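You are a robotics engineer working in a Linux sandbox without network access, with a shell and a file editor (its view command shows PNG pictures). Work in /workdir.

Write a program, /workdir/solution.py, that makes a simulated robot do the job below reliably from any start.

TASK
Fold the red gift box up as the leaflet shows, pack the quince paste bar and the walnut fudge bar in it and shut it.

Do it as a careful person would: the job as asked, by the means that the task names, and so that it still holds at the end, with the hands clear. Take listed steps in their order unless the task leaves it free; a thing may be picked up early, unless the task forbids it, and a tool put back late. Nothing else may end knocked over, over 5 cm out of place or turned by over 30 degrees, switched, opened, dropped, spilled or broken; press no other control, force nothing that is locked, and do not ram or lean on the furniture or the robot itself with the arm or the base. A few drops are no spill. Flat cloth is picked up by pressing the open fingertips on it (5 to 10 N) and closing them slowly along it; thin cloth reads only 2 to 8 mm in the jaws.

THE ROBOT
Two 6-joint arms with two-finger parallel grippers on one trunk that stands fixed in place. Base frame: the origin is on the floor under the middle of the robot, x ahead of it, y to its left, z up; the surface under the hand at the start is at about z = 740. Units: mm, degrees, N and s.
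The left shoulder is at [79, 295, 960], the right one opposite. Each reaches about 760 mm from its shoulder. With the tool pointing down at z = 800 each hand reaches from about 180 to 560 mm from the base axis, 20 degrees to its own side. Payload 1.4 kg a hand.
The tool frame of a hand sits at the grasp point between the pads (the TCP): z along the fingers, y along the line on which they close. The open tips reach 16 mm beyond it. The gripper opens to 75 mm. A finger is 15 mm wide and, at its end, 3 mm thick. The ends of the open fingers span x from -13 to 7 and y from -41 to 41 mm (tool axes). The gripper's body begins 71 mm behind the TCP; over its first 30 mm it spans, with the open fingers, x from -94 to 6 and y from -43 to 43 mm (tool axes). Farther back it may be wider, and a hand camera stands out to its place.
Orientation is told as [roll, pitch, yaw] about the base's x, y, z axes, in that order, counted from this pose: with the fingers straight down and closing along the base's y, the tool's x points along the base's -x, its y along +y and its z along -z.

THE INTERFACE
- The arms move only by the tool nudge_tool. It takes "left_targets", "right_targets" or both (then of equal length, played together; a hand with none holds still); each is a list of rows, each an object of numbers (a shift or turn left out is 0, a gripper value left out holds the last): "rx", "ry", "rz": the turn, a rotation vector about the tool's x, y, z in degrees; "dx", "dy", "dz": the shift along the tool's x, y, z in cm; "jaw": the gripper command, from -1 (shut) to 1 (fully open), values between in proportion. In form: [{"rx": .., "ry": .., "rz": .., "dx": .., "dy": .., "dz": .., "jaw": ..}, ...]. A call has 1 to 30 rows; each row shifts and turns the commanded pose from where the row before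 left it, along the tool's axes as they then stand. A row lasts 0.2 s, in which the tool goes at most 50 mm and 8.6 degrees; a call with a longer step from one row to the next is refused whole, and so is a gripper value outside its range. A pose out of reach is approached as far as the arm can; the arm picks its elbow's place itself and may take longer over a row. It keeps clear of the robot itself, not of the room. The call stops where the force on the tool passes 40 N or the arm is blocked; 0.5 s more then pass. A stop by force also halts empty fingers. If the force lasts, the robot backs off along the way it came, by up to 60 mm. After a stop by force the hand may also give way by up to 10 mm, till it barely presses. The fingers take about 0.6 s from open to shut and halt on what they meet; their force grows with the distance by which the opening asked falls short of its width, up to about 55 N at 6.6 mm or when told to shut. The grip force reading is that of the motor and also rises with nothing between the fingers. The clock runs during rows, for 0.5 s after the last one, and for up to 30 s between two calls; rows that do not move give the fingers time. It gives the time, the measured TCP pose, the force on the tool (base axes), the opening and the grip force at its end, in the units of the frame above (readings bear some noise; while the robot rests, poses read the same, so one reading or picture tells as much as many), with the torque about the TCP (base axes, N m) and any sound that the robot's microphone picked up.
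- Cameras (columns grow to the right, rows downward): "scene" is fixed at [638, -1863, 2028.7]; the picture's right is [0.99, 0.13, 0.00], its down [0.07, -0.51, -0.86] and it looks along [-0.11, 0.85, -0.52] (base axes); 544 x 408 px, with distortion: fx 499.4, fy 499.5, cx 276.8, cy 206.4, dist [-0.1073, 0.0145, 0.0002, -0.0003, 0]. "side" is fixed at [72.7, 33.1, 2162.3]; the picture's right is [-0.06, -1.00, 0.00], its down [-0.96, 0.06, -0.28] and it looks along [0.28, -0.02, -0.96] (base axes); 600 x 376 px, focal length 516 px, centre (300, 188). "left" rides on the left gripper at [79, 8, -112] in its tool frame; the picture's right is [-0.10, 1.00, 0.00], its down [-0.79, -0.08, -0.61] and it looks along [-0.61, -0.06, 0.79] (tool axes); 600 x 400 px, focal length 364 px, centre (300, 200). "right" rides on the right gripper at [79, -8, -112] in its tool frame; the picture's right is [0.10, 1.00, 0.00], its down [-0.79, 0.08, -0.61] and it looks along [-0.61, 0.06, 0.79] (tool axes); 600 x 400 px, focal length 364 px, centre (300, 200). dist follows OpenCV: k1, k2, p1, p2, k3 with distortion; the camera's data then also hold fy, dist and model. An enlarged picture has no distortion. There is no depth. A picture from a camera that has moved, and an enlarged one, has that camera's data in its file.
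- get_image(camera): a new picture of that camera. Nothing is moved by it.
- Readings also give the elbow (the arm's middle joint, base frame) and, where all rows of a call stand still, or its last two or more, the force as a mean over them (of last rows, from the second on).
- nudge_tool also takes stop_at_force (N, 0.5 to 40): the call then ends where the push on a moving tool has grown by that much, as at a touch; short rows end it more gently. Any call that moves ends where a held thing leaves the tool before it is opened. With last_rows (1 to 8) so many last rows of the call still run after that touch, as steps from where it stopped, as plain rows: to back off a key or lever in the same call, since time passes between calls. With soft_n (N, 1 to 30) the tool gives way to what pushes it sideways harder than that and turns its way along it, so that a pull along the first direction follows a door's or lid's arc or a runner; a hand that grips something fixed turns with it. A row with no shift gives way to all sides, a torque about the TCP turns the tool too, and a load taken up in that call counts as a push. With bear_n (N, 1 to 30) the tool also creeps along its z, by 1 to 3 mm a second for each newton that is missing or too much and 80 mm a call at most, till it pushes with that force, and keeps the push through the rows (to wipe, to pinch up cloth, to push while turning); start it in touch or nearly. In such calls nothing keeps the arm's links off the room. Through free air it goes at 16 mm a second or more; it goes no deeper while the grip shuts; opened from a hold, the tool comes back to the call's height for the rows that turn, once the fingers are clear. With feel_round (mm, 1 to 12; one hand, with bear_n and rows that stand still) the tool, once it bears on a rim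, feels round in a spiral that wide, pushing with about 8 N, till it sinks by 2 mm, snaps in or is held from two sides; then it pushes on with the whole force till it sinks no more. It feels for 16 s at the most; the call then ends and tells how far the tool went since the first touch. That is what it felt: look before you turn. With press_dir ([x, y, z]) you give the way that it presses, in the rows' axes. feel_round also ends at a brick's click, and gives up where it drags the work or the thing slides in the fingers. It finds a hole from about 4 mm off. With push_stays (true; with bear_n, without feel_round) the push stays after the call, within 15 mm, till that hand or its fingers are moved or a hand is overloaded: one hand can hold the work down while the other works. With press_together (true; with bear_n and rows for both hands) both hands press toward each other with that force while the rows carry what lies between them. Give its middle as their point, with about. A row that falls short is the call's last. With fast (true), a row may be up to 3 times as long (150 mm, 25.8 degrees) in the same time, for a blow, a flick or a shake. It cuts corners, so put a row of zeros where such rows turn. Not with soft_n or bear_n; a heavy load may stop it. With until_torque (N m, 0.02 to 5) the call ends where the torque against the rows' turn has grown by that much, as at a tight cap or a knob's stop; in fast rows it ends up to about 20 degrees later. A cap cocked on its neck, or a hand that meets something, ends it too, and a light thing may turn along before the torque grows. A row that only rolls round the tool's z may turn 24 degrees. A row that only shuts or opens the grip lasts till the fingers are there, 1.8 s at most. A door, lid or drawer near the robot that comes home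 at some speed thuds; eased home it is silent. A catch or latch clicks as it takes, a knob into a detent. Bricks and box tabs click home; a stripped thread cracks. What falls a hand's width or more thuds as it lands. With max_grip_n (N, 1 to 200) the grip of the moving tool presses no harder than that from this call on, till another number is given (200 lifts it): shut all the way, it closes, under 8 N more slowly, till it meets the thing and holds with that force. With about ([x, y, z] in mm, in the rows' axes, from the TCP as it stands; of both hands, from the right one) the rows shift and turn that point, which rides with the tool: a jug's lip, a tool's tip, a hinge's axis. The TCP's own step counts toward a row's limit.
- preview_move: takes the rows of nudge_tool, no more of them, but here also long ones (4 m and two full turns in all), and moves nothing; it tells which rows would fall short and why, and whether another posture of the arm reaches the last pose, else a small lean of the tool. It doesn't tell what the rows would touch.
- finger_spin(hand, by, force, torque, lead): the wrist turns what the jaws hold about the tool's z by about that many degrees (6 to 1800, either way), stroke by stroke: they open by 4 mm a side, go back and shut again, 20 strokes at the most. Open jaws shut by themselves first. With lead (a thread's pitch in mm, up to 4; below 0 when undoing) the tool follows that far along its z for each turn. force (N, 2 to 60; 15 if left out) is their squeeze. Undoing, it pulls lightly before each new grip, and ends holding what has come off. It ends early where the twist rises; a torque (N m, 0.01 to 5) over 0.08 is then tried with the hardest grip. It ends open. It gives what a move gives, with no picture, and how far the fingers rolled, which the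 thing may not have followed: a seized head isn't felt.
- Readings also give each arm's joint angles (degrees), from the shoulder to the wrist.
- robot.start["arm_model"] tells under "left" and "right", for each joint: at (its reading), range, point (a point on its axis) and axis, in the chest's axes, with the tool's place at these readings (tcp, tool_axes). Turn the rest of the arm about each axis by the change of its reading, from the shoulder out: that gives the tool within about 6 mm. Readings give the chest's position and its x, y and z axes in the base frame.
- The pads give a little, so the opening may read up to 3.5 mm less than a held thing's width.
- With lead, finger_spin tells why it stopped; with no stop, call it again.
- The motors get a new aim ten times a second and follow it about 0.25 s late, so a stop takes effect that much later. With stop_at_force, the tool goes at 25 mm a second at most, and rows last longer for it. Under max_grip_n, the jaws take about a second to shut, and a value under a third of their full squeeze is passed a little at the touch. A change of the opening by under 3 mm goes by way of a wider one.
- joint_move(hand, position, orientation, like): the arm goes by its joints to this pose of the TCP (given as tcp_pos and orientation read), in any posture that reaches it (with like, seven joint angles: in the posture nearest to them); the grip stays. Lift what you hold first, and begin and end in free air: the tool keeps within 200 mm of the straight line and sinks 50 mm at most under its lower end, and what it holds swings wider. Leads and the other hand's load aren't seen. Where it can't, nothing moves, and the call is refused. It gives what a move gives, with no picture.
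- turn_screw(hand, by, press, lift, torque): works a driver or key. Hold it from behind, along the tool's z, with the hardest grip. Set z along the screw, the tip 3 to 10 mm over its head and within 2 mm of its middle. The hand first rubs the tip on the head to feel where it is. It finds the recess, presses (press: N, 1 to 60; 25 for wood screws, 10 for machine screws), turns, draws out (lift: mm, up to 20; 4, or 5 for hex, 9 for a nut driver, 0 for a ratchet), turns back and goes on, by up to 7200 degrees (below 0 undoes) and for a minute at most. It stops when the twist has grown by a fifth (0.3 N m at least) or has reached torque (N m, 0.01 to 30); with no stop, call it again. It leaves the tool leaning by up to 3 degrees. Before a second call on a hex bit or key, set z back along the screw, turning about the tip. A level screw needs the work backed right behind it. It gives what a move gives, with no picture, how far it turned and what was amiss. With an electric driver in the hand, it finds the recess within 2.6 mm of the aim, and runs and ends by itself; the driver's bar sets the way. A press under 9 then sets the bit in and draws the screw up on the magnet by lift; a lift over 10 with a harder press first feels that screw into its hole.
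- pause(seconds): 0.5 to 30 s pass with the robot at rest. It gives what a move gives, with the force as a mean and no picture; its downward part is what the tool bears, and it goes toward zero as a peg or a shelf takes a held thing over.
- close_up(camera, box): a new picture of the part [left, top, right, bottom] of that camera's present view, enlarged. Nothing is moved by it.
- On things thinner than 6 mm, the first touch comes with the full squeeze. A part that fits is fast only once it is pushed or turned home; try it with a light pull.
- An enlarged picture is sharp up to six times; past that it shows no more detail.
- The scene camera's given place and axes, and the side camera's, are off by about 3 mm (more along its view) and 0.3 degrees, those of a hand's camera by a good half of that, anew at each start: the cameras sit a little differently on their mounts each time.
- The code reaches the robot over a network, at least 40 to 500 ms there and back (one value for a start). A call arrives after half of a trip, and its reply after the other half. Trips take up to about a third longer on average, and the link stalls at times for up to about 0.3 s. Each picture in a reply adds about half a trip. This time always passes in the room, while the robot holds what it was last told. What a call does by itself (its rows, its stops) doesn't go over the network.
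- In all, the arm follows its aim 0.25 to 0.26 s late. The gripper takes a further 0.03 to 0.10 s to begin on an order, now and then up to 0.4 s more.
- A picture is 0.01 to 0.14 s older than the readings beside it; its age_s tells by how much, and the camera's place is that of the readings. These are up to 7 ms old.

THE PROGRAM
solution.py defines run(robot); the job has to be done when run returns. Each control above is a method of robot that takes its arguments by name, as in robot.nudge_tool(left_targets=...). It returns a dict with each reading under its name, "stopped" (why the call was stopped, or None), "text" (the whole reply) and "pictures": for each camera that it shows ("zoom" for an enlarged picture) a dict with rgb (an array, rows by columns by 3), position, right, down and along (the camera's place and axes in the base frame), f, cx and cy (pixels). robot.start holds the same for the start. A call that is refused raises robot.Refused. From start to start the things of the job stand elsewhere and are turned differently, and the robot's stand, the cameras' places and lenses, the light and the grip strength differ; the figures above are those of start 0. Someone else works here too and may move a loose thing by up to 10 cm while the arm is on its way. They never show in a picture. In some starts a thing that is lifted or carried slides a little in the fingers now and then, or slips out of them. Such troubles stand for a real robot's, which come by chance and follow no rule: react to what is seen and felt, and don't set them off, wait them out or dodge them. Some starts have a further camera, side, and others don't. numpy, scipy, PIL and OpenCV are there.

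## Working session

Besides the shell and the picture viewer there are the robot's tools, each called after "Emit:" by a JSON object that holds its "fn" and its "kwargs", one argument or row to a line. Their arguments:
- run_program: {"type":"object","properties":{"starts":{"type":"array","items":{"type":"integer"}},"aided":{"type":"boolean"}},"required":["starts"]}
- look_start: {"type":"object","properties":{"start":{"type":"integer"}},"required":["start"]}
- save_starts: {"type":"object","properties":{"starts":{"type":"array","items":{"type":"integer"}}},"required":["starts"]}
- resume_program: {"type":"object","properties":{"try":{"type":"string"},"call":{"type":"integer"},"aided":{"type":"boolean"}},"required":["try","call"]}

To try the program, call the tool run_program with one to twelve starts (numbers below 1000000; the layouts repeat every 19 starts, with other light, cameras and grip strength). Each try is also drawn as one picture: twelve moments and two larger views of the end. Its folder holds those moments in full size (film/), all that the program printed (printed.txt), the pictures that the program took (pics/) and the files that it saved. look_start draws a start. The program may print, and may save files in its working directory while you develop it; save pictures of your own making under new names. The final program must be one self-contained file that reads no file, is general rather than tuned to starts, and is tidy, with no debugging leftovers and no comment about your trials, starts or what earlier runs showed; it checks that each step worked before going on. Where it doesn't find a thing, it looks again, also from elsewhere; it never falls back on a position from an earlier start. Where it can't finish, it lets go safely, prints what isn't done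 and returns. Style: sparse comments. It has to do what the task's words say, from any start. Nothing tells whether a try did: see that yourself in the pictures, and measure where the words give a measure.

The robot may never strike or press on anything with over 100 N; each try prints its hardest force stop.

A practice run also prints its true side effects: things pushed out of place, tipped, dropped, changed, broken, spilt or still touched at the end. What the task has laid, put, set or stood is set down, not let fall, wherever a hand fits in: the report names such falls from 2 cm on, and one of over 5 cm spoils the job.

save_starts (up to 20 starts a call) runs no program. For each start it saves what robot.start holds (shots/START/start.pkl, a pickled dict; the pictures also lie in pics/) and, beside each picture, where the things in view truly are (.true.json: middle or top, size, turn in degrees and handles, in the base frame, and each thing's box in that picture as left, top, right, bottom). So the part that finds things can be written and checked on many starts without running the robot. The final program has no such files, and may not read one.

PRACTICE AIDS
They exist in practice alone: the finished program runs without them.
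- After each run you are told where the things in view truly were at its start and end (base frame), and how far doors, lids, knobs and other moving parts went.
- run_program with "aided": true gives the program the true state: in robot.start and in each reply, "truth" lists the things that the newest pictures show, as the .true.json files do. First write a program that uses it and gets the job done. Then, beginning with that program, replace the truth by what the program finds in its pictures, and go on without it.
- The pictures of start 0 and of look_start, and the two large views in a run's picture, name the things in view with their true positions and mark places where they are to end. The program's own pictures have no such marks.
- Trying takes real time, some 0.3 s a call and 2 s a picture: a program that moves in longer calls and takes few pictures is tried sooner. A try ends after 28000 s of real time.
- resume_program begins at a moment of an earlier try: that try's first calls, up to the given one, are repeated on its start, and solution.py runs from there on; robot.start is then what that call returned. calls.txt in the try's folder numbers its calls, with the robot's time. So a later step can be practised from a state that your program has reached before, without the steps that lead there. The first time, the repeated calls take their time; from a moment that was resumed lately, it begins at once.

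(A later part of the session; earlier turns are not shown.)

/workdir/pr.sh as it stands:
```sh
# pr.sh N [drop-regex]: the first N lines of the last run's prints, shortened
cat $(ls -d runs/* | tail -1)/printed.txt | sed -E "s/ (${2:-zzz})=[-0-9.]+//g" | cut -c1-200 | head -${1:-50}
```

```bash
cd /workdir; cat dev/job.py dev/job2.py
```

```text
PAD = vec(7, -37.5, 16.5)
TOE = vec(7, 3, 16.5)




class Job:
    def __init__(self, robot):
        self.rig = Rig(robot)
        self.left, self.right = self.arms = self.rig.arms

    def slide(self, pair, end):
        """Cages the flat blank between two fingertips and slides it."""
        box, paths = self.box, {}
        for arm, nook, other in zip(self.arms, pair, pair[::-1]):
            inward = unit(vec(*other, 0) - vec(*nook, 0))

            def peg(box, gap, w, push, **more):
                p = box.at(*(vec(*nook, w) - inward * gap))
                return Step(p, arm.easy(p), push, jaw=-1, **more)
            way = [slid(box, end, s) for s in np.linspace(0, 1, 2 + int(remaining(box, end) / 40))]
            along = unit(end.at(*nook) - box.at(*nook) + 1e-6)
            paths[arm] = ([peg(box, 2, 70, (0, 0, 0))],
                          [peg(box, 2, 12, (0, 0, 0)), peg(box, 2, -3, -2 * UP, speed=35)],
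                          [peg(b, -8, -3, 1.5 * along - 2 * UP) for b in way],
                          [peg(end, 0, 8, (0, 0, 0), speed=50), peg(end, 10, 80, (0, 0, 0))])
        self.rig.swing({arm: paths[arm][0][0] for arm in self.arms})
        for stage, speed in ((1, 120), (2, 60), (3, 150)):
            self.rig.move({arm: paths[arm][stage] for arm in self.arms}, speed)
            self.note('slide', *self.arms)

    def hold(self, arm, step, force=18):
        """Presses the closed fingers on the card."""
        self.rig.move({arm: [step.but(12 * UP, jaw=-1), step.but(speed=35), step.but(-3 * UP, push=-force * UP)]}, 100)

    def unhold(self, arm, height=60):
        step = arm.step()
        self.rig.move({arm: [step.but(4 * UP, push=(0, 0, 0)), step.but(-step.R[:, 2] * height, push=(0, 0, 0))]}, 120)

    def catch_edge(self, arm, F, x, radius, pitch):
        """Gets a finger under the far edge of a row of flat panels.

        The first stroke drags the edge up by friction, which leaves a gap that the second one finds."""
        def at(inward, height, roll, push=(0, 0, 0), speed=None):
            return F((x, inward - radius, height), hand(180, pitch, -roll), push, 1, PAD, speed)
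        top = 18 + radius / 3
        for _ in range(4):
            self.rig.move({arm: [at(-10, 14, 8), at(-10, 0, 8, speed=35), at(-10, -3, 8, (0, 0, -3)),
                                 at(2, -3, 8, (0, 4, -3), 20), at(3, -4, 8, (0, 7, -12)), at(3, -3, 10, (0, 8, -3)),
                                 at(4, 0.33 * top, 8, (0, 8, 0), 60), at(10, 0.72 * top, 8, (0, 8, 0), 70),
                                 at(19, top, 8, (0, 6, 0), 70)]}, 100, rest=5)
            self.note('scoop up', arm)
            self.rig.move({arm: [at(8, 0.8 * top, 8), at(-14, 0.6 * top, 8, speed=50), at(-16, 14, 50)]}, 100)
            self.note('scoop', arm)
            self.rig.move({arm: [at(-14, 0, 50, (0, 0, -1), 35), at(8, 0, 50, (0, 1, -1), 30), at(24, 5, 55, (0, 1, 0), 30)]}, 100)
            self.note('deep', arm)
            if F.local(arm.point())[1] + radius > 13:
                return
            self.rig.move({arm: [at(-12, 10, 50), at(-12, 20, 8)]}, 100)
        raise Failed('an edge of the blank could not be lifted')

    def wall_frames(self):
        return (Frame(self.box, (self.side, 0), (0, s), (0, v)) for s, v in ((1, 0), (1, -54.1), (-1, 54.1)))

    def push_wall(self, arm, holder, F, pitch, way):
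        """Bends a wall far over with the closed fingers and keeps it there till the crease has set."""
        def bend(radius, angle, roll, normal=0, inward=0):
            return F.under(-20, radius, angle, hand(180, pitch, -roll), inward, normal, jaw=-1, tip=TOE)
        self.rig.move({arm: [bend(*point) for point in way] + [bend(54, 100, 45, 6), bend(55, 120, 44, 6.5), bend(55, 138, 44, 7, 1)]}, 70)
        self.note('pushed', arm)
        held = holder.step()
        self.rig.move({arm: [bend(55, 153, 44, 18, 3)], holder: [held.but(push=-10 * UP)]}, 25)
        self.note('pushed', arm)
        self.rig.take(self.robot.pause(seconds=6))
        self.note('held', arm)
        self.rig.move({arm: [bend(55, 140, 44, 6, 1)], holder: [held]}, 40)
        self.rig.move({arm: [bend(54, 120, 44, 3), bend(54, 100, 45, 1), bend(54, 76, 45).but(speed=20), bend(120, 45, 40)]}, 60)

    def raise_back(self):
        lid_arm, front_arm = self.arms[::self.side]
        base, _, back = self.wall_frames()
        whole = Frame(self.box, (self.side, 0), (0, -1), (0, -54.1))
        on_front, on_base = (base((-30, v, CARD), hand(180, 5, roll), jaw=-1, tip=TOE) for v, roll in ((-72, -35), (-15, -54)))
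        pitch = max((5, 15, 25), key=lambda p: lid_arm.comfort(
            [back.under(-30, r, a, hand(180, p, -roll)) for r, a, roll in ((240, 0, 8), (255, 35, 48), (213, 95, 15))]) - 0.3 * p)
        print('pitch', pitch)
        self.rig.swing({front_arm: on_front.but(70 * UP), lid_arm: back((-30, -240, 60), hand(180, pitch, -8), jaw=1, tip=PAD)})
        self.hold(front_arm, on_front, 20)
        self.note('hold', front_arm)
        self.catch_edge(lid_arm, back, -30, 229.4, pitch)

        def curl(radius, angle, roll, inward=0, normal=0, jaw=1, pitch=pitch, F=back):
            return F.under(-30, radius, angle, hand(180, pitch, -roll), inward, normal, jaw=jaw, tip=(7, -18.75 * (jaw + 1), 16.5))
        self.rig.move({lid_arm: [curl(226, 6, 30, 5), curl(223, 13, 44, 4), curl(212, 22, 52, 3)]}, 80)
        self.rig.move({lid_arm: [curl(318, 28, 52, 0, 1, F=whole), curl(316, 48, 48, 0, 1.5, F=whole)]}, 120, rest=15)
        self.note('whole', lid_arm)
        self.rig.move({lid_arm: [curl(316, 30, 52, F=whole), curl(210, 22, 52)]}, 150)
        self.note('whole down', lid_arm)
        self.rig.move({front_arm: [on_front.but(2 * UP), on_front.but(12 * UP, speed=15), on_front.but(35 * UP), on_base.but(35 * UP)]}, 100)
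        self.expect(front=16)
        self.note('free', front_arm)
        self.hold(front_arm, on_base, 20)
        self.note('hold', front_arm)
        self.rig.move({lid_arm: [curl(210, 35, 52, 0, 1), curl(212, 50, 48, 0, 1.5), curl(213, 65, 38, 0, 2), curl(213, 80, 25, 0, 2),
                                 curl(213, 100, 12, 0, 2)]}, 120, rest=8)
        self.note('curl top', lid_arm)
        self.rig.move({lid_arm: [curl(213, 80, 25), curl(213, 65, 37), curl(213, 50, 45), curl(218, 36, 48), curl(260, 30, 48),
                                 curl(240, 15, 52, jaw=-1), curl(120, 13, 63, pitch=10, jaw=-1)]}, 150)
        self.expect(back=42)
        self.note('curl off', lid_arm)
        self.mark('curl')
        self.finish_back()

    def finish_back(self):
        lid_arm, front_arm = self.arms[::self.side]
        base, _, back = self.wall_frames()
        self.push_wall(lid_arm, front_arm, back, 10, [(54, 28, 65), (53, 50, 62, 1), (53, 75, 52, 4)])
        self.expect(back=87)
        self.unhold(front_arm, 110)
        self.note('back off', lid_arm)
        self.mark('back')

    def raise_front(self):
        lid_arm, front_arm = self.arms[::self.side]
        base, front, _ = self.wall_frames()
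        press, upright = (base((-35, 25, CARD), hand(180, 28, roll), jaw=-1, tip=(7, 0, 16.5)) for roll in (-12, 3))
        self.rig.swing({front_arm: front.under(-20, 130, 20, hand(180, 5, -45), jaw=-1, tip=TOE)})
        self.park(lid_arm)
        self.rig.swing({lid_arm: base((-60, 0, 270), hand(180, 40, 0))})
        self.rig.move({lid_arm: [press.but(-100 * press.R[:, 2])]}, 200)
        self.hold(lid_arm, press, 18)
        self.rig.move({lid_arm: [lid_arm.step().but(R=upright.R)]})
        self.note('hold', lid_arm)
        self.push_wall(front_arm, lid_arm, front, 5, [(85, 4, 52), (54, 5, 52), (52, 25, 50, 2), (52, 48, 48, 5), (53, 75, 47, 6)])
        self.expect(front=87)
        self.rig.move({lid_arm: [lid_arm.step().but(R=press.R)]})
        self.unhold(lid_arm, 110)
        self.note('front off', front_arm)
        self.mark('walls')

    def park(self, *arms):
        self.rig.swing({arm: Step(vec(330, arm.chain.points[0][1], 1000), hand(180, 35)) for arm in arms})

    def turn_box(self, goal):
        side = self.side
        lid_arm, front_arm = self.arms[::side]

        def grip(box, height=48, pitch=15, jaw=None, **more):
            return Frame(box, (side, 0))((-45, -57, height), hand(180, pitch, 0), jaw=jaw, **more)
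        self.park(front_arm)
        self.see()
        self.rig.move({lid_arm: [grip(self.box, 110, jaw=0.5), grip(self.box, speed=80)]}, 200)
        self.note('around', lid_arm)
        self.rig.move({lid_arm: [grip(self.box, jaw=-1)]}, rest=3)
        self.note('gripped', lid_arm)
        box = self.box
        self.box = slid(box, goal, 1)
        self.rig.move({lid_arm: [grip(slid(box, goal, s), 50) for s in np.linspace(0, 1, 7)] + [grip(goal)]}, 100)
        self.note('turned', lid_arm)
        self.rig.move({lid_arm: [grip(goal, jaw=0.3), grip(goal, 130)]}, 150)
        self.note('let go', lid_arm)
        self.mark('A')

    def side_frame(self, side):
        """The frame on a side wall's crease, its second axis inward; the arm on that side and the other one."""
        return Frame(self.box, (0, 1), (-side, 0), (side * 88.3, 0)), *self.arms[::-side]

    def pin(self, side):
        """Holds the base down with the other arm, for the work on this side."""
        W, arm, other = self.side_frame(side)
        press = W((-10, 123, CARD), hand(180, 22, 12), jaw=-1, tip=(7, 0, 16.5))
        self.rig.swing({arm: W((-30, -70, 170), hand(180, 25, -35), jaw=-1), other: press.but(-170 * press.R[:, 2] + 20 * UP)})
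        self.rig.move({other: [press.but(-60 * press.R[:, 2])]}, 200)
        self.hold(other, press, 16)
        self.note('pin', other)

    def unpin(self, side):
        self.unhold(self.side_frame(side)[2], 170)

    def fold_ears(self, side):
        W, arm, _ = self.side_frame(side)
        for ear, s in (('bear', 1), ('fear', -1)):
            name = ear + ('R' if side > 0 else 'L')

            def on(angle, force=0.0, speed=None):
                pitch = np.clip(angle * 0.35, 0, 42) if s > 0 else np.clip(14 + angle / 3, 0, 14)
                E, t = self.box.but(**{name: angle}).panels()[name]
                p = E @ vec(side * 123, s * 72, -5) + t
                p[2] = TABLE + 18 + max(angle, 0) / 25
                return Step(p, W((0, 0, 0), hand(180, pitch, -48)).R, force * E[:, 2], -1, speed=speed)

            def back(step, by):
                return step.but(W.R @ vec(0, -0.75, 0.65) * by)
            first = on(min(self.box[name], 0))
            first = first.but(W.R @ vec(s * (25 if s > 0 else 38), 0, 0))
            self.rig.move({arm: [back(first, 80), first, on(0, 1.5, 60), on(25, 2.5), on(50, 3.5), on(75, 4), on(100, 4), on(125, 4), on(148 + 5 * s, 4)]}, 100)
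            self.note(name, arm)
            self.rig.take(self.robot.pause(seconds=5))
            self.note(name, arm)
            self.rig.move({arm: [on(115, 1.5), on(88, 0, 30), on(68, 0, 40), back(on(60), 90)]}, 120)
            self.expect(**{name: 88})
            self.note(name + ' off', arm)

    def raise_side(self, side):
        W, arm, _ = self.side_frame(side)
        n = 'R' if side > 0 else 'L'
        self.rig.move({arm: [W((-5, -146, 60), hand(180, 25, -8), jaw=1, tip=PAD)]}, 200)
        self.catch_edge(arm, W, -5, 135.4, 25)

        def curl(radius, angle, roll, inward=0, normal=0, jaw=1, pitch=25):
            return W.under(-5, radius, angle, hand(180, pitch, -roll), inward, normal, jaw=jaw, tip=(7, -18.75 * (jaw + 1), 16.5))
        self.rig.move({arm: [curl(112, 15, 56, 1, 1), curl(113, 30, 55, 0, 2), curl(113, 45, 52, 0, 2.5)]}, 80)
        self.note('side 45', arm)
        self.rig.move({arm: [curl(114, 65, 48, 0, 2.5, 0.2), curl(114, 90, 40, 0, 2.5, -0.2)]}, 100, rest=15)
        self.note('side 90', arm)
        self.rig.move({arm: [curl(114, 65, 48, 0, 0, -0.2), curl(114, 45, 52, 0, 0, -0.2), curl(165, 35, 52, 0, 0, -0.2),
                             curl(200, 50, 40, 0, 0, -0.2)]}, 120)
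        self.expect(**{'outer' + n: 48, 'top' + n: 3})
        self.note('side off', arm)

    def roll_side(self, side):
        W, arm, other = self.side_frame(side)
        n = 'R' if side > 0 else 'L'

        def curl(radius, angle, roll, normal=0):
            return W.under(-5, radius, angle, hand(180, 25, -roll), 0, normal, jaw=-1, tip=TOE)

        def over(angle, roll, width, force, radius=46):
            c, s = np.cos(np.radians(angle)), np.sin(np.radians(angle))
            at = vec(-5, 3.3, 67) + radius * vec(0, s, c) + (1.3 + angle / 55) * vec(0, -c, s)
            return W(at, hand(180, 30, -roll), force * vec(0, c, -s), width / 37.5 - 1, (7, width / 2 + (3 if angle < 90 else 0), 16.5))

        def pinch(width, down=0, height=22):
            return W((-5, 3.3, height), hand(180, 30, 0), (0, 0, -down), width / 37.5 - 1, (7, 0, 16.5))
        self.rig.move({arm: [curl(190, 35, 52), curl(160, 30, 55), curl(112, 35, 55), curl(112, 60, 50, 1), curl(112, 88, 40, 2.5)]}, 120)
        self.note('roll 0', arm)
        self.rig.move({arm: [over(0, 36, 75, 2.5), over(20, 32, 75, 4.5), over(45, 24, 75, 5), over(70, 15, 75, 5), over(95, 5, 75, 5),
                             over(115, 0, 75, 5)]}, 45)
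        self.note('roll 115', arm)
        self.rig.move({arm: [over(125, 0, 64, 5), over(140, 0, 50, 5)]}, 25)
        self.note('roll 140', arm)
        held = other.step()
        self.rig.move({arm: [over(160, 0, 28, 4)], other: [held.but(push=-6 * UP)]}, 25)
        self.note('roll 160', arm)
        self.rig.move({arm: [pinch(28, 0, 26), pinch(0, 0, 26)]}, 40, rest=4)
        self.note('home', arm)
        self.rig.move({arm: [pinch(40, 0, 26), W((-30, 3.3, 110), hand(180, 30, 0), tip=(7, 0, 16.5))], other: [held, held]})
        self.expect(**{'outer' + n: 90, 'top' + n: 90, 'inner' + n: 90, 'fear' + n: 90, 'bear' + n: 90, 'front': 88, 'back': 88})
        self.note('rolled', arm)
        self.seat_side(side)

    def seat_side(self, side):
        W, arm, _ = self.side_frame(side)
        top = W((-22, 5, 68), hand(180, 30, -62), jaw=-1, tip=(5, -7, 4))
        self.rig.move({arm: [top.but(35 * UP)]}, 200)
        self.rig.move({arm: [top.but(8 * UP), top.but(-2 * UP, speed=35), top.but(-4 * UP, push=-17 * UP)]}, rest=3)
        self.note('seat', arm)
        self.rig.move({arm: [top.but(5 * UP), top.but(W.R @ vec(0, -30, 50))]})
        self.note('seated', arm)

    def square_up(self, side):
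        W, arm, _ = self.side_frame(side)
        n = 'R' if side > 0 else 'L'

        def behind(angle, out=0, speed=None):
            c, s = np.cos(np.radians(angle)), np.sin(np.radians(angle))
            return W((65 + 115 * c - 0.4 * out, -24 - out, 115 * s + out * 0.6), hand(180, 25, -58), jaw=-1, tip=(7, 0, 16.5), speed=speed)

        def before(v, up=0, speed=None):
            return W((v, 25 - up * 0.6, 55 + up), hand(180, 10, -30), jaw=-1, tip=(-14, 0, 8), speed=speed)
        self.rig.move({arm: [behind(52, 60), behind(52), behind(96)]}, 150)
        self.note('back up', arm)
        self.rig.move({arm: [behind(72, speed=30), behind(72, 70), before(-60, 130), before(-95, 40), before(-95), before(-50, speed=60)]}, 150)
        self.note('front up', arm)
        self.rig.move({arm: [before(-75, speed=20), before(-80, 60), W((-30, -70, 170), hand(180, 25, -35))]}, 150)
        self.note('squared', arm)
```

```bash
cd /workdir; cat dev/job3.py dev/exp.py dev/e27.py dev/e28.py dev/dry.py; sh pr.sh 70
```

```text
    def bar_grip(self, arm, bar):
        options = [Step(bar.at(0, 0, 10), hand(bar['yaw'] + flip + off, pitch), jaw=1, tip=(0, 0, 16.5))
                   for off in (0, 15, -15) for pitch in (15, 25, 35) for flip in (0, 180)]
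        for step in options:
            if arm.comfort([step, step.but(70 * UP)]) > 12:
                return step
        raise Failed('a bar is out of reach')

    def pick(self, arm, name):
        bar = self.see_bar(name)
        grip = self.bar_grip(arm, bar)
        self.rig.swing({arm: grip.but(90 * UP)})
        self.rig.move({arm: [grip.but(22 * UP)]})
        self.rig.settle([arm], 2, 1)
        self.note('over bar', arm)
        self.rig.move({arm: [grip]}, 50, trimmed=True)
        self.rig.move({arm: [grip.but(jaw=-1)]}, rest=5, trimmed=True, max_grip_n=25)
        self.note('gripped', arm)
        self.rig.move({arm: [grip.but(40 * UP, jaw=-1)]}, 80)
        return np.degrees(np.arccos(-grip.R[2, 2]))

    def pack(self, side, name, level):
        W, arm, _ = self.side_frame(side)
        pitch = self.pick(arm, name)
        put = W((2, 88.3, CARD + 10 + 19 * level), hand(270, pitch), tip=(0, 0, 16.5))
        high = TABLE + 115 - put.at[2]
        self.rig.move({arm: [arm.step().but(65 * UP)]})
        self.rig.swing({arm: put.but(high * UP + W.R @ vec(-20, -130, 0))}, 150)
        self.rig.move({arm: [put.but(high * UP), put.but((high - 25) * UP)]})
        self.rig.settle([arm], 2, 1)
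        self.note('over box', arm)
        self.rig.move({arm: [put.but(12 * UP), put.but(speed=30)]}, 70, rest=2, trimmed=True)
        self.note('down', arm)
        self.rig.move({arm: [put.but(jaw=59 / 37.5 - 1)]}, rest=2, trimmed=True, max_grip_n=200)
        self.note('open', arm)
        self.rig.move({arm: [put.but(15 * UP, speed=40), put.but(high * UP), put.but(high * UP + W.R @ vec(-40, -130, 40))]}, trimmed=True)
        self.note('packed', arm)

    def on_tuck(self, side, slope, lean, width=0, push=(0, 0, 0), back=0):
        """The pinch on the tuck, whose crease lies `slope` degrees ahead of upright; the hand leans to the front."""
        W = self.side_frame(side)[0]
        a, b = np.radians([slope, lean])
        step = W((57 - 105 * np.sin(a) - 17 * np.sin(b), 63, 66 + 105 * np.cos(a) + 17 * np.cos(b)), hand(270, 40, lean),
                 push, width / 37.5 - 1, (7, 0, 16.5))
        return step.but(-back * step.R[:, 2])

    def hold_lid(self, side):
        arm = self.side_frame(side)[1]
        slope = self.box['back'] + self.box['lid'] - 90
        self.rig.swing({arm: self.on_tuck(side, slope, 14, 70, back=75)})
        self.rig.move({arm: [self.on_tuck(side, slope, 8, 70)]})
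        self.note('around tuck', arm)
        self.rig.move({arm: [self.on_tuck(side, slope, 8)]}, rest=3)
        self.note('tuck gripped', arm)
        self.rig.move({arm: [self.on_tuck(side, -7, 6, 0, (0, 0, -9))]}, 40)
        self.expect(back=87, lid=-4)
        self.note('lid held', arm)

    def release_lid(self, side, slope, lean):
        arm = self.side_frame(side)[1]
        self.rig.move({arm: [self.on_tuck(side, slope, lean)]}, 60)
        self.rig.move({arm: [self.on_tuck(side, slope, lean, 25)]}, rest=2)
        self.rig.move({arm: [self.on_tuck(side, slope, lean, 25, back=75)]})
        self.note('lid free', arm)

    def fold_wing(self, side):
        W, arm, other = self.side_frame(side)
        name = 'wing' + ('R' if side > 0 else 'L')
        E, t = self.box.panels()['lid']
        F = W.moved(W.local(E @ vec(side * 76.6, 184, CARD / 2) + t))
        held = other.step()

        def around(angle, width, force=0.0, radius=45, speed=None):
            c, s = np.cos(np.radians(angle)), np.sin(np.radians(angle))
            R = hand(102 - angle / 26, -45, min(0, (angle - 120) / 8))
            return F(vec(1.3 * c - radius * s, -1.3 * s - radius * c, 0), R, force * vec(-c, s, 0), width / 37.5 - 1,
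                     (7, -width / 2 - (3 if angle < 90 else 0), 16.5), speed)
        self.rig.swing({arm: around(0, 0, radius=100).but(F.R @ vec(-40, 0, 40))})
        self.rig.move({arm: [around(-12, 0, radius=90), around(-22, 0, radius=50)]}, 120)
        self.note('behind', arm)
        for step in ((-8, 40, 1), (8, 75, 2.5), (30, 75, 3.5), (55, 75, 3.5), (80, 75, 3.5), (100, 75, 3.5), (120, 66, 3.5), (140, 44, 2), (155, 22, 0)):
            self.rig.move({arm: [around(*step)], other: [held.but(push=held.push - 0.7 * around(*step).push)]}, 50)
            self.note('wing %d' % step[0], arm)
        self.rig.take(self.robot.pause(seconds=5))
        self.note('held', arm, other)
        self.rig.move({arm: [around(150, 50), around(125, 72), around(95, 75), around(60, 75, radius=70, speed=80)]}, 40)
        self.rig.move({arm: [around(60, 0, radius=130)]})
        self.expect(**{name: 91})
        self.note('wing off', arm)

    def bend_tuck(self, side):
        arm = self.side_frame(side)[1]
        for slope, lean in ((-12, 25), (-16, 50), (-19, 70), (-20, 88)):
            self.rig.move({arm: [self.on_tuck(side, slope, lean, 0, (1.5, 0, -6))]}, 100)
            self.note('tuck %d' % lean, arm)
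        self.rig.take(self.robot.pause(seconds=4))
        self.release_lid(side, -2, 58)
        self.expect(tuck=60)

    def shut(self, side):
        W, arm, _ = self.side_frame(side)

        def section(slope):
            """The tuck's crease, the way from there down the lid, and the lid's outward normal."""
            c, s = np.cos(np.radians(slope)), np.sin(np.radians(slope))
            return vec(np.interp(slope, (0, 25), (61, 54)) - 105.1 * s, 80, 66 + 105.1 * c), vec(s, 0, -c), vec(c, 0, s)

        def rear(at, lean, width, push, speed=None):
            return W(at, hand(270, 40, lean), push, width / 37.5 - 1, (7, -width / 2, 16.5), speed)

        def astride(slope, tuck, lean, radius, down=0.0, force=0.0):
            crease, _, normal = section(slope)
            _, along, out = section(slope + tuck)
            across = section(lean)[2]
            front = crease - radius * along + CARD / 2 * out
            width = ((crease - front) @ normal + CARD / 2) / (normal @ across) + np.clip((132 - slope - tuck) * 0.7, 0, 24)
            return rear(front + width * across, lean, width, -down * UP - force * normal)

        def on_lid(slope, lean, force):
            crease, along, normal = section(slope)
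            return rear(crease + 30 * along + CARD / 2 * normal, lean, 75, -force * normal)
        start = astride(-6, 55, 8, 38)
        self.rig.swing({arm: start.but(W.R @ vec(-20, -40, 50))})
        self.rig.move({arm: [start.but(25 * UP)]})
        self.note('above', arm)
        for step in ((-6, 59, 8, 36), (-2, 85, 4, 34, 1), (4, 105, 0, 34, 2), (9, 118, 0, 35, 4), (12, 128, 0, 35, 4),
                     (28, 128, 14, 35, 2, 1), (45, 128, 28, 35, 1, 2), (58, 128, 39, 35, 1, 2), (67, 128, 46, 35, 1, 2)):
            self.rig.move({arm: [astride(*step)]}, 60)
            self.note('astride %d %d' % step[:2], arm)
        for step in ((70, 25, 4), (80, 15, 5), (91, 10, 9)):
            self.rig.move({arm: [on_lid(*step)]}, 60)
            self.note('close %d' % step[0], arm)
        self.rig.take(self.robot.pause(seconds=8))
        self.note('held', arm)
        last = arm.step()
        self.rig.move({arm: [last.but(10 * UP, push=(0, 0, 0), speed=15), last.but(70 * UP, push=(0, 0, 0))]})
        self.note('off', arm)


np.set_printoptions(precision=1,suppress=True,linewidth=170)
SHORT={'front wall':'front','back wall':'back','lid':'lid','tuck flap':'tuck'}
for _s,_n in (('left','L'),('right','R')):
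    for _a,_b in (('front ear','fear'),('back ear','bear'),('lid wing','wing'),('outer wall','outer'),('wall top','top'),('inner wall','inner')): SHORT[_s+' '+_a]=_b+_n
def truth(r):
    out={}
    for t in r.get('truth',[]):
        if t['name']=='red gift box': out['box']=(t['centre'],t['yaw'],t['tilt'])
        elif 'now' in t: out[SHORT[t['name'][13:]]]=t['now']
        elif 'bar' in t['name']: out[t['name'].split()[0]]=(t['centre'],t['yaw'])
    return out
def run(robot):
    robot=Logged(robot)
    try: go(robot)
    finally: robot.save()
DRY=False
def dbg(a,q,m): b=a.balls(q); return f' miss {m:.0f} q {np.degrees(q).round()} low {(b[:,2]-b[:,3]).min()-TABLE:.0f}'
class X(Job):
    """experiment helper: works in the true box frame"""
    def __init__(s,robot):
        s.robot=robot; s.T={}; s.extra={}
        if STATE:
            import base64,zlib
            d=_pk.loads(zlib.decompress(base64.b64decode(STATE))); now=robot.start
            for c in d['start']['pictures'].values(): c['rgb']=np.zeros((8,8,3),'u1')
            robot.start=d['start']; s.rig=Rig(robot); s.T=d['T']; robot.n=d['n']; s.extra=d.get('extra',{})
            for a in s.rig.arms:
                a.rest_at(d[a.name]['aim']); a.__dict__.update(d[a.name])
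        else: s.rig=Rig(robot)
        s.L,s.R=s.left,s.right=s.arms=s.rig.arms; s.__dict__.update(s.extra)
        s.upd(robot.start); s.box=s.real; globals()['JOB']=s
        take=s.rig.take
        def tk(r): s.upd(r); return take(r)
        s.rig.take=tk
    def mark(s,name):
        s.extra={k:getattr(s,k) for k in ('side','near','far') if hasattr(s,k)}
        st={k:v for k,v in s.robot.start.items() if k not in('truth','pictures','text')}
        st['pictures']={c:{k:v for k,v in p.items() if k!='rgb'} for c,p in s.robot.start['pictures'].items()}
        d=dict(start=st,T=s.T,n=s.robot.n,extra=s.extra,**{a.name:{k:getattr(a,k) for k in('cal','side','jaw','aim','sent','q','want','trim','push','tip')} for a in s.rig.arms})
        _pk.dump(d,open(f'mark_{name}.pkl','wb')); print('MARK',name,s.robot.n)
    def home(s):
        for a,k in ((s.L,1),(s.R,-1)): s.rig.jump(a,vec(330,k*300,930),DOWN)
    def survey(s):
        s.home(); box=s.box; S=[]
        for a,k in ((s.L,1),(s.R,-1)):
            for *w,d in SURVEY:
                q=survey_joints(a,box.at(0,20),w,d); P=a.true(q)
                s.rig.swing({a:Step(*P,tip=(0,0,0))},rest=3)
                if DRY: continue
                v=s.rig.look(a); t=sight(v,box)
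                if t: S.append((v,t))
                else: print('no sight',a.name,w)
            s.rig.swing({a:Step(vec(330,k*300,930),DOWN)})
        if not DRY:
            b,m=calibrate(S,box,(.3,.3,.3)); print('cal',b.state,m,[a.cal.round(2).tolist() for a in s.rig.arms])
    def upd(s,r):
        t=truth(r); s.T.update(t)
        if t: s.live=set(t)
    def note(s,tag,*arms):
        for a in arms: s.st(a,tag)
    def expect(s,**k): s.box=s.box.but(**k)
    def see(s,*a,**k):
        if not DRY: s.box=s.real
    def see_bar(s,name):
        c,y=s.T[name]; return Box(c[0],c[1],y)
    @property
    def real(s):
        c,y,_=s.T['box']; return Box(c[0],c[1],y,**{k:v for k,v in s.T.items() if k in PANELS})
    def F(s,side=1): return Frame(s.box,(side,0))
    def mv(s,a,steps,speed=120,tag=None,**k):
        s.rig.move({a:steps},speed,**k)
        if tag is not None: s.st(a,tag)
    def go(s,a,step,**k): s.rig.swing({a:step},**k)
    def st(s,a,tag=''):
        b=s.real; tip=b.local(a.point()); g=a.step(); w=np.degrees(logm(g.R@a.pose()[1].T))@b.R
        snd=[l for l in s.rig.last.get('text','').split('\n') if 'sound' in l or 'click' in l or 'heard' in l]
        i=lambda v:'(%d %d %d)'%tuple(np.round(v))
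        print(tag,a.name[0],s.robot.n,'tip',i(tip),'err',i(b.local(g.at)-tip),'rot',i(w),'F',i(a.force@b.R),'w%.1f g%d'%(a.width,s.rig.last.get(a.name+'_grip_force',0)),'|',s.state(),*snd)
    def state(s):
        return ' '.join(f'{k}={v:.{int(abs(v)<3)}f}' for k,v in s.T.items() if k not in('quince','walnut','box') and abs(v)>0.45 and k in getattr(s,'live',s.T))+' box %d,%d,%d %d %d'%(*s.T['box'][0],*s.T['box'][1:])
    def look(s,c=(0,0,20),w=220,cam='side'):
        c0=s.robot.start['pictures'][cam]; d=s.box.at(*c)-c0['position']; z=d@c0['along']
        x=c0['cx']+c0['f']*(d@c0['right'])/z; y=c0['cy']+c0['f']*(d@c0['down'])/z; w=w*c0['f']/z
        W,H=(600,376) if cam=='side' else (544,408)
        s.upd(s.robot.close_up(camera=cam,box=[max(0,int(x-w)),max(0,int(y-.66*w)),min(W,int(x+w)),min(H,int(y+.66*w))])); print('   look',s.state())
    def pause(s,t,a,tag=''):
        s.rig.take(s.robot.pause(seconds=t)); s.st(a,f'{tag} +{t}s')
def go(robot):
    x=X(robot); x.box=x.box.but(x=x.box['x']-1)
    x.bend_tuck(-1); x.look((0,30,120),w=70); x.mark('tuck'); x.see()
    x.shut(-1); x.park(x.L); x.look(w=130); x.mark('shut')
def go(robot):
    x=X(robot)
    x.shut(-1); x.park(x.L); x.look(w=130); x.mark('shut')
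"""dry run of solution.py against a kinematic stand-in: prints reach warnings and clearances"""
import pickle,sys,numpy as np,builtins,os
ns={}; exec(open('solution.py').read(),ns); exec(open('dev/geo.py').read(),ns)
st=pickle.load(open(f'shots/{sys.argv[1]}/start.pkl','rb'))
import json,glob
st['truth']=[t for f in glob.glob(f'shots/{sys.argv[1]}/pics/*.true.json') for t in json.load(open(f))['things']]
class Fake:
    class Refused(Exception): pass
    def __init__(s):
        s.start=st; s.r={k:v for k,v in st.items() if k not in('pictures','truth')}; s.r['text']='heard: click, click'; s.t=0
        s.ch={h:ns['Chain'](st['arm_model'][h],np.array(st['chest position'])) for h in ('left','right')}
        s.pose={h:(np.array(st[h+'_tcp_pos']),ns['from_rpy'](st[h+'_orientation'])) for h in s.ch}; s.q={h:s.ch[h].q0 for h in s.ch}
        s.arms={h:ns['Arm'](h,st) for h in s.ch}
        if ns['STATE']:
            import base64,zlib
            d=pickle.loads(zlib.decompress(base64.b64decode(ns['STATE'])))
            for h in s.ch: s.q[h]=d[h]['aim']; s.put(h,*d[h]['sent']); s.arms[h].cal=d[h]['cal']
    def put(s,h,p,R):
        s.pose[h]=p,R; s.q[h]=s.ch[h].ik(p,R,s.q[h])[0]; q=np.degrees(s.q[h])
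        s.r.update({h+'_tcp_pos':list(p),h+'_orientation':list(ns['to_rpy'](R)),h+'_joint angles':list(np.insert(q,2,0))})
    def joint_move(s,hand,position,orientation,**k):
        s.put(hand,np.array(position),ns['from_rpy'](orientation)); return dict(s.r)
    def nudge_tool(s,left_targets=None,right_targets=None,**k):
        m=1e9; worst={}
        for i in range(len(left_targets or right_targets)):
            for h,rows in (('left',left_targets),('right',right_targets)):
                if rows:
                    r=rows[i];p,R=s.pose[h]; s.put(h,p+R@np.array([r.get(k,0) for k in('dx','dy','dz')])*10,R@ns['expm'](np.radians([r.get(k,0) for k in('rx','ry','rz')])))
            for h,rows in (('left',left_targets),('right',right_targets)):
                if rows and 'JOB' in ns:
                    p,R=s.arms[h].true(s.q[h]); P,Lb=ns['cloud'](ns['Step'](p,R,tip=(0,0,0)),rows[i]['jaw'])
                    B=s.arms[h].balls(s.q[h])[-7:]; P=np.vstack([P[::2]]+[b[:3]+b[3]*ns['SPH'][::2] for b in B]); Lb=np.r_[Lb[::2],['arm']*(7*60)]
                    keep=(Lb!='tip')&(P[:,2]<1000); P,Lb=P[keep],Lb[keep]
                    if len(P) and not np.any(ns['JOB'].arms[h=='right'].push):
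                      for name,(Rp,t) in ns['JOB'].box.panels().items():
                        near=abs((P-t)@Rp[:,2])<8
                        if near.any():
                            d=ns['panel_dist'](P[near],name,Rp,t)[0]; j=d.argmin()
                            if d[j]<4: worst.setdefault((h[0],name,str(Lb[near][j])),i)
            a,b=[s.arms[h].balls(s.q[h]) for h in s.ch]; a[15:,3]+=12; b[15:,3]+=12; a[:15,3]-=4; b[:15,3]-=4
            m=min(m,(np.linalg.norm(a[:,None,:3]-b[None,:,:3],axis=2)-a[:,None,3]-b[None,:,3]).min()); s.t+=.2
        s.t+=.7
        if worst and os.environ.get('HIT'): builtins.print('call',ns['JOB'].robot.n,'touch',' '.join('/'.join(k)+'@%d'%i for k,i in worst.items()))
        if m<14: builtins.print('ARMS CLOSE',round(m),np.round(s.pose['left'][0]),np.round(s.pose['right'][0]))
        return dict(s.r)
    def get_image(s,camera,**k): s.t+=.3; return dict(stopped=None,pictures={camera:st['pictures'][camera]})
    def close_up(s,camera,**k): s.t+=.3; return dict(stopped=None,pictures={'zoom':st['pictures'][camera]})
    def pause(s,seconds): s.t+=seconds; return dict(s.r)
ns['print']=lambda *a: builtins.print(*a) if (len(sys.argv)>2 or str(a[0]).startswith(('REACH','=='))) else None
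ns['Arm'].pose=lambda s:s.true(s.aim)
ns["DRY"]=True; f=Fake(); os.chdir('/tmp'); ns['run'](f); print('sim time',f.t)
above l 242 tip (-10 103 230) err (1 -3 0) rot (0 0 -1) F (-4 -8 -4) w57.2 g0 | innerL=100 topL=79 outerL=90 bearL=89 wingL=89 back=84 lid=-1.3 tuck=57 topR=82 innerR=97 wingR=90 bearR=89 box 433,-5,7
astride -6 59 l 243 tip (-9 104 194) err (1 -4 7) rot (0 0 0) F (2 8 2) w57.2 g0 | innerL=100 topL=79 outerL=90 bearL=89 wingL=89 back=84 lid=1.2 tuck=67 topR=82 innerR=97 wingR=90 bearR=89 box 433,-5
astride -2 85 l 244 tip (-7 93 183) err (-1 -2 -2) rot (0 1 0) F (-1 -1 3) w58.8 g0 | innerL=100 topL=79 outerL=90 bearL=89 wingL=89 back=84 lid=9 tuck=70 topR=82 innerR=97 wingR=90 bearR=89 box 433,-
astride 4 105 l 245 tip (-7 72 165) err (-1 -1 -4) rot (0 1 -1) F (-1 0 6) w50.5 g0 | innerL=100 topL=79 outerL=90 bearL=89 wingL=89 back=84 lid=15 tuck=91 topR=82 innerR=97 wingR=90 bearR=89 box 433,
astride 9 118 l 246 tip (-7 52 143) err (-1 -2 6) rot (0 1 0) F (1 4 3) w37.0 g0 | innerL=100 topL=79 fearL=89 outerL=90 bearL=89 front=85 wingL=89 back=84 lid=13 tuck=123 topR=82 wingR=90 box 433,-5,
astride 12 128 l 247 tip (-7 50 141) err (-1 -8 2) rot (-1 1 -1) F (1 6 4) w30.4 g1 | innerL=100 topL=79 fearL=89 outerL=90 bearL=90 front=85 wingL=89 back=86 lid=10 tuck=134 topR=82 wingR=90 box 433,
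astride 28 128 l 248 tip (-6 27 136) err (-2 -8 -1) rot (-2 1 -1) F (1 4 2) w30.5 g1 | innerL=100 topL=79 fearL=90 outerL=90 bearL=90 front=85 wingL=89 back=91 lid=20 tuck=135 topR=82 wingR=90 box 433
astride 45 128 l 249 tip (-6 10 126) err (-2 -8 -5) rot (-2 1 0) F (1 3 1) w30.8 g2 | innerL=100 topL=79 fearL=90 outerL=90 bearL=90 front=85 wingL=89 back=91 lid=35 tuck=134 topR=82 wingR=90 box 433,
astride 58 128 l 250 tip (-7 -6 109) err (-2 -2 -3) rot (-1 1 0) F (-2 -1 6) w34.6 g2 | innerL=100 topL=79 fearL=90 outerL=90 bearL=90 front=85 wingL=89 back=91 lid=51 tuck=129 topR=82 wingR=90 box 43
astride 67 128 l 251 tip (-7 -12 98) err (-2 0 -2) rot (-1 1 0) F (0 -1 5) w35.4 g1 | innerL=100 topL=79 fearL=90 outerL=90 bearL=90 front=85 wingL=89 back=91 lid=61 tuck=126 topR=82 wingR=90 box 433,
close 70 l 252 tip (-6 -8 93) err (-2 0 0) rot (0 1 0) F (0 -1 0) w74.8 g1 | innerL=100 topL=79 fearL=90 outerL=90 front=83 wingL=89 back=91 fearR=90 lid=65 tuck=100 topR=82 wingR=90 box 425,-4,741 -9
close 80 l 253 tip (-7 -14 72) err (-1 3 8) rot (1 0 0) F (0 -1 2) w74.8 g0 | innerL=100 topL=79 fearL=90 outerL=90 front=83 wingL=89 back=91 fearR=90 lid=84 tuck=94 topR=82 wingR=90 box 425,-4,741 -9
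close 91 l 254 tip (-8 -15 62) err (0 2 4) rot (1 0 -1) F (-3 -5 9) w74.7 g0 | innerL=100 topL=79 fearL=90 outerL=90 front=83 wingL=89 back=91 fearR=90 lid=91 tuck=88 topR=82 wingR=90 box 425,-4,741 -
held l 255 tip (-8 -15 61) err (-1 2 4) rot (1 0 -1) F (-3 -5 10) w74.4 g0 | innerL=100 topL=79 fearL=90 outerL=90 front=83 wingL=89 back=91 fearR=90 lid=91 tuck=88 topR=82 wingR=90 box 425,-4,741 -91
off l 256 tip (-9 -16 136) err (0 3 0) rot (1 0 0) F (1 0 -2) w74.8 g0 | innerL=100 topL=79 fearL=90 outerL=90 front=83 wingL=89 back=91 fearR=90 lid=81 tuck=95 topR=82 wingR=90 box 425,-4,741 -91 0
   look innerL=100 topL=79 fearL=90 outerL=90 wingL=89 fearR=90 lid=81 outerR=90 topR=82 innerR=97 wingR=90 bearR=90 box 425,-4,741 -91 0
MARK shut 258
real time 64.3 calls 258
```

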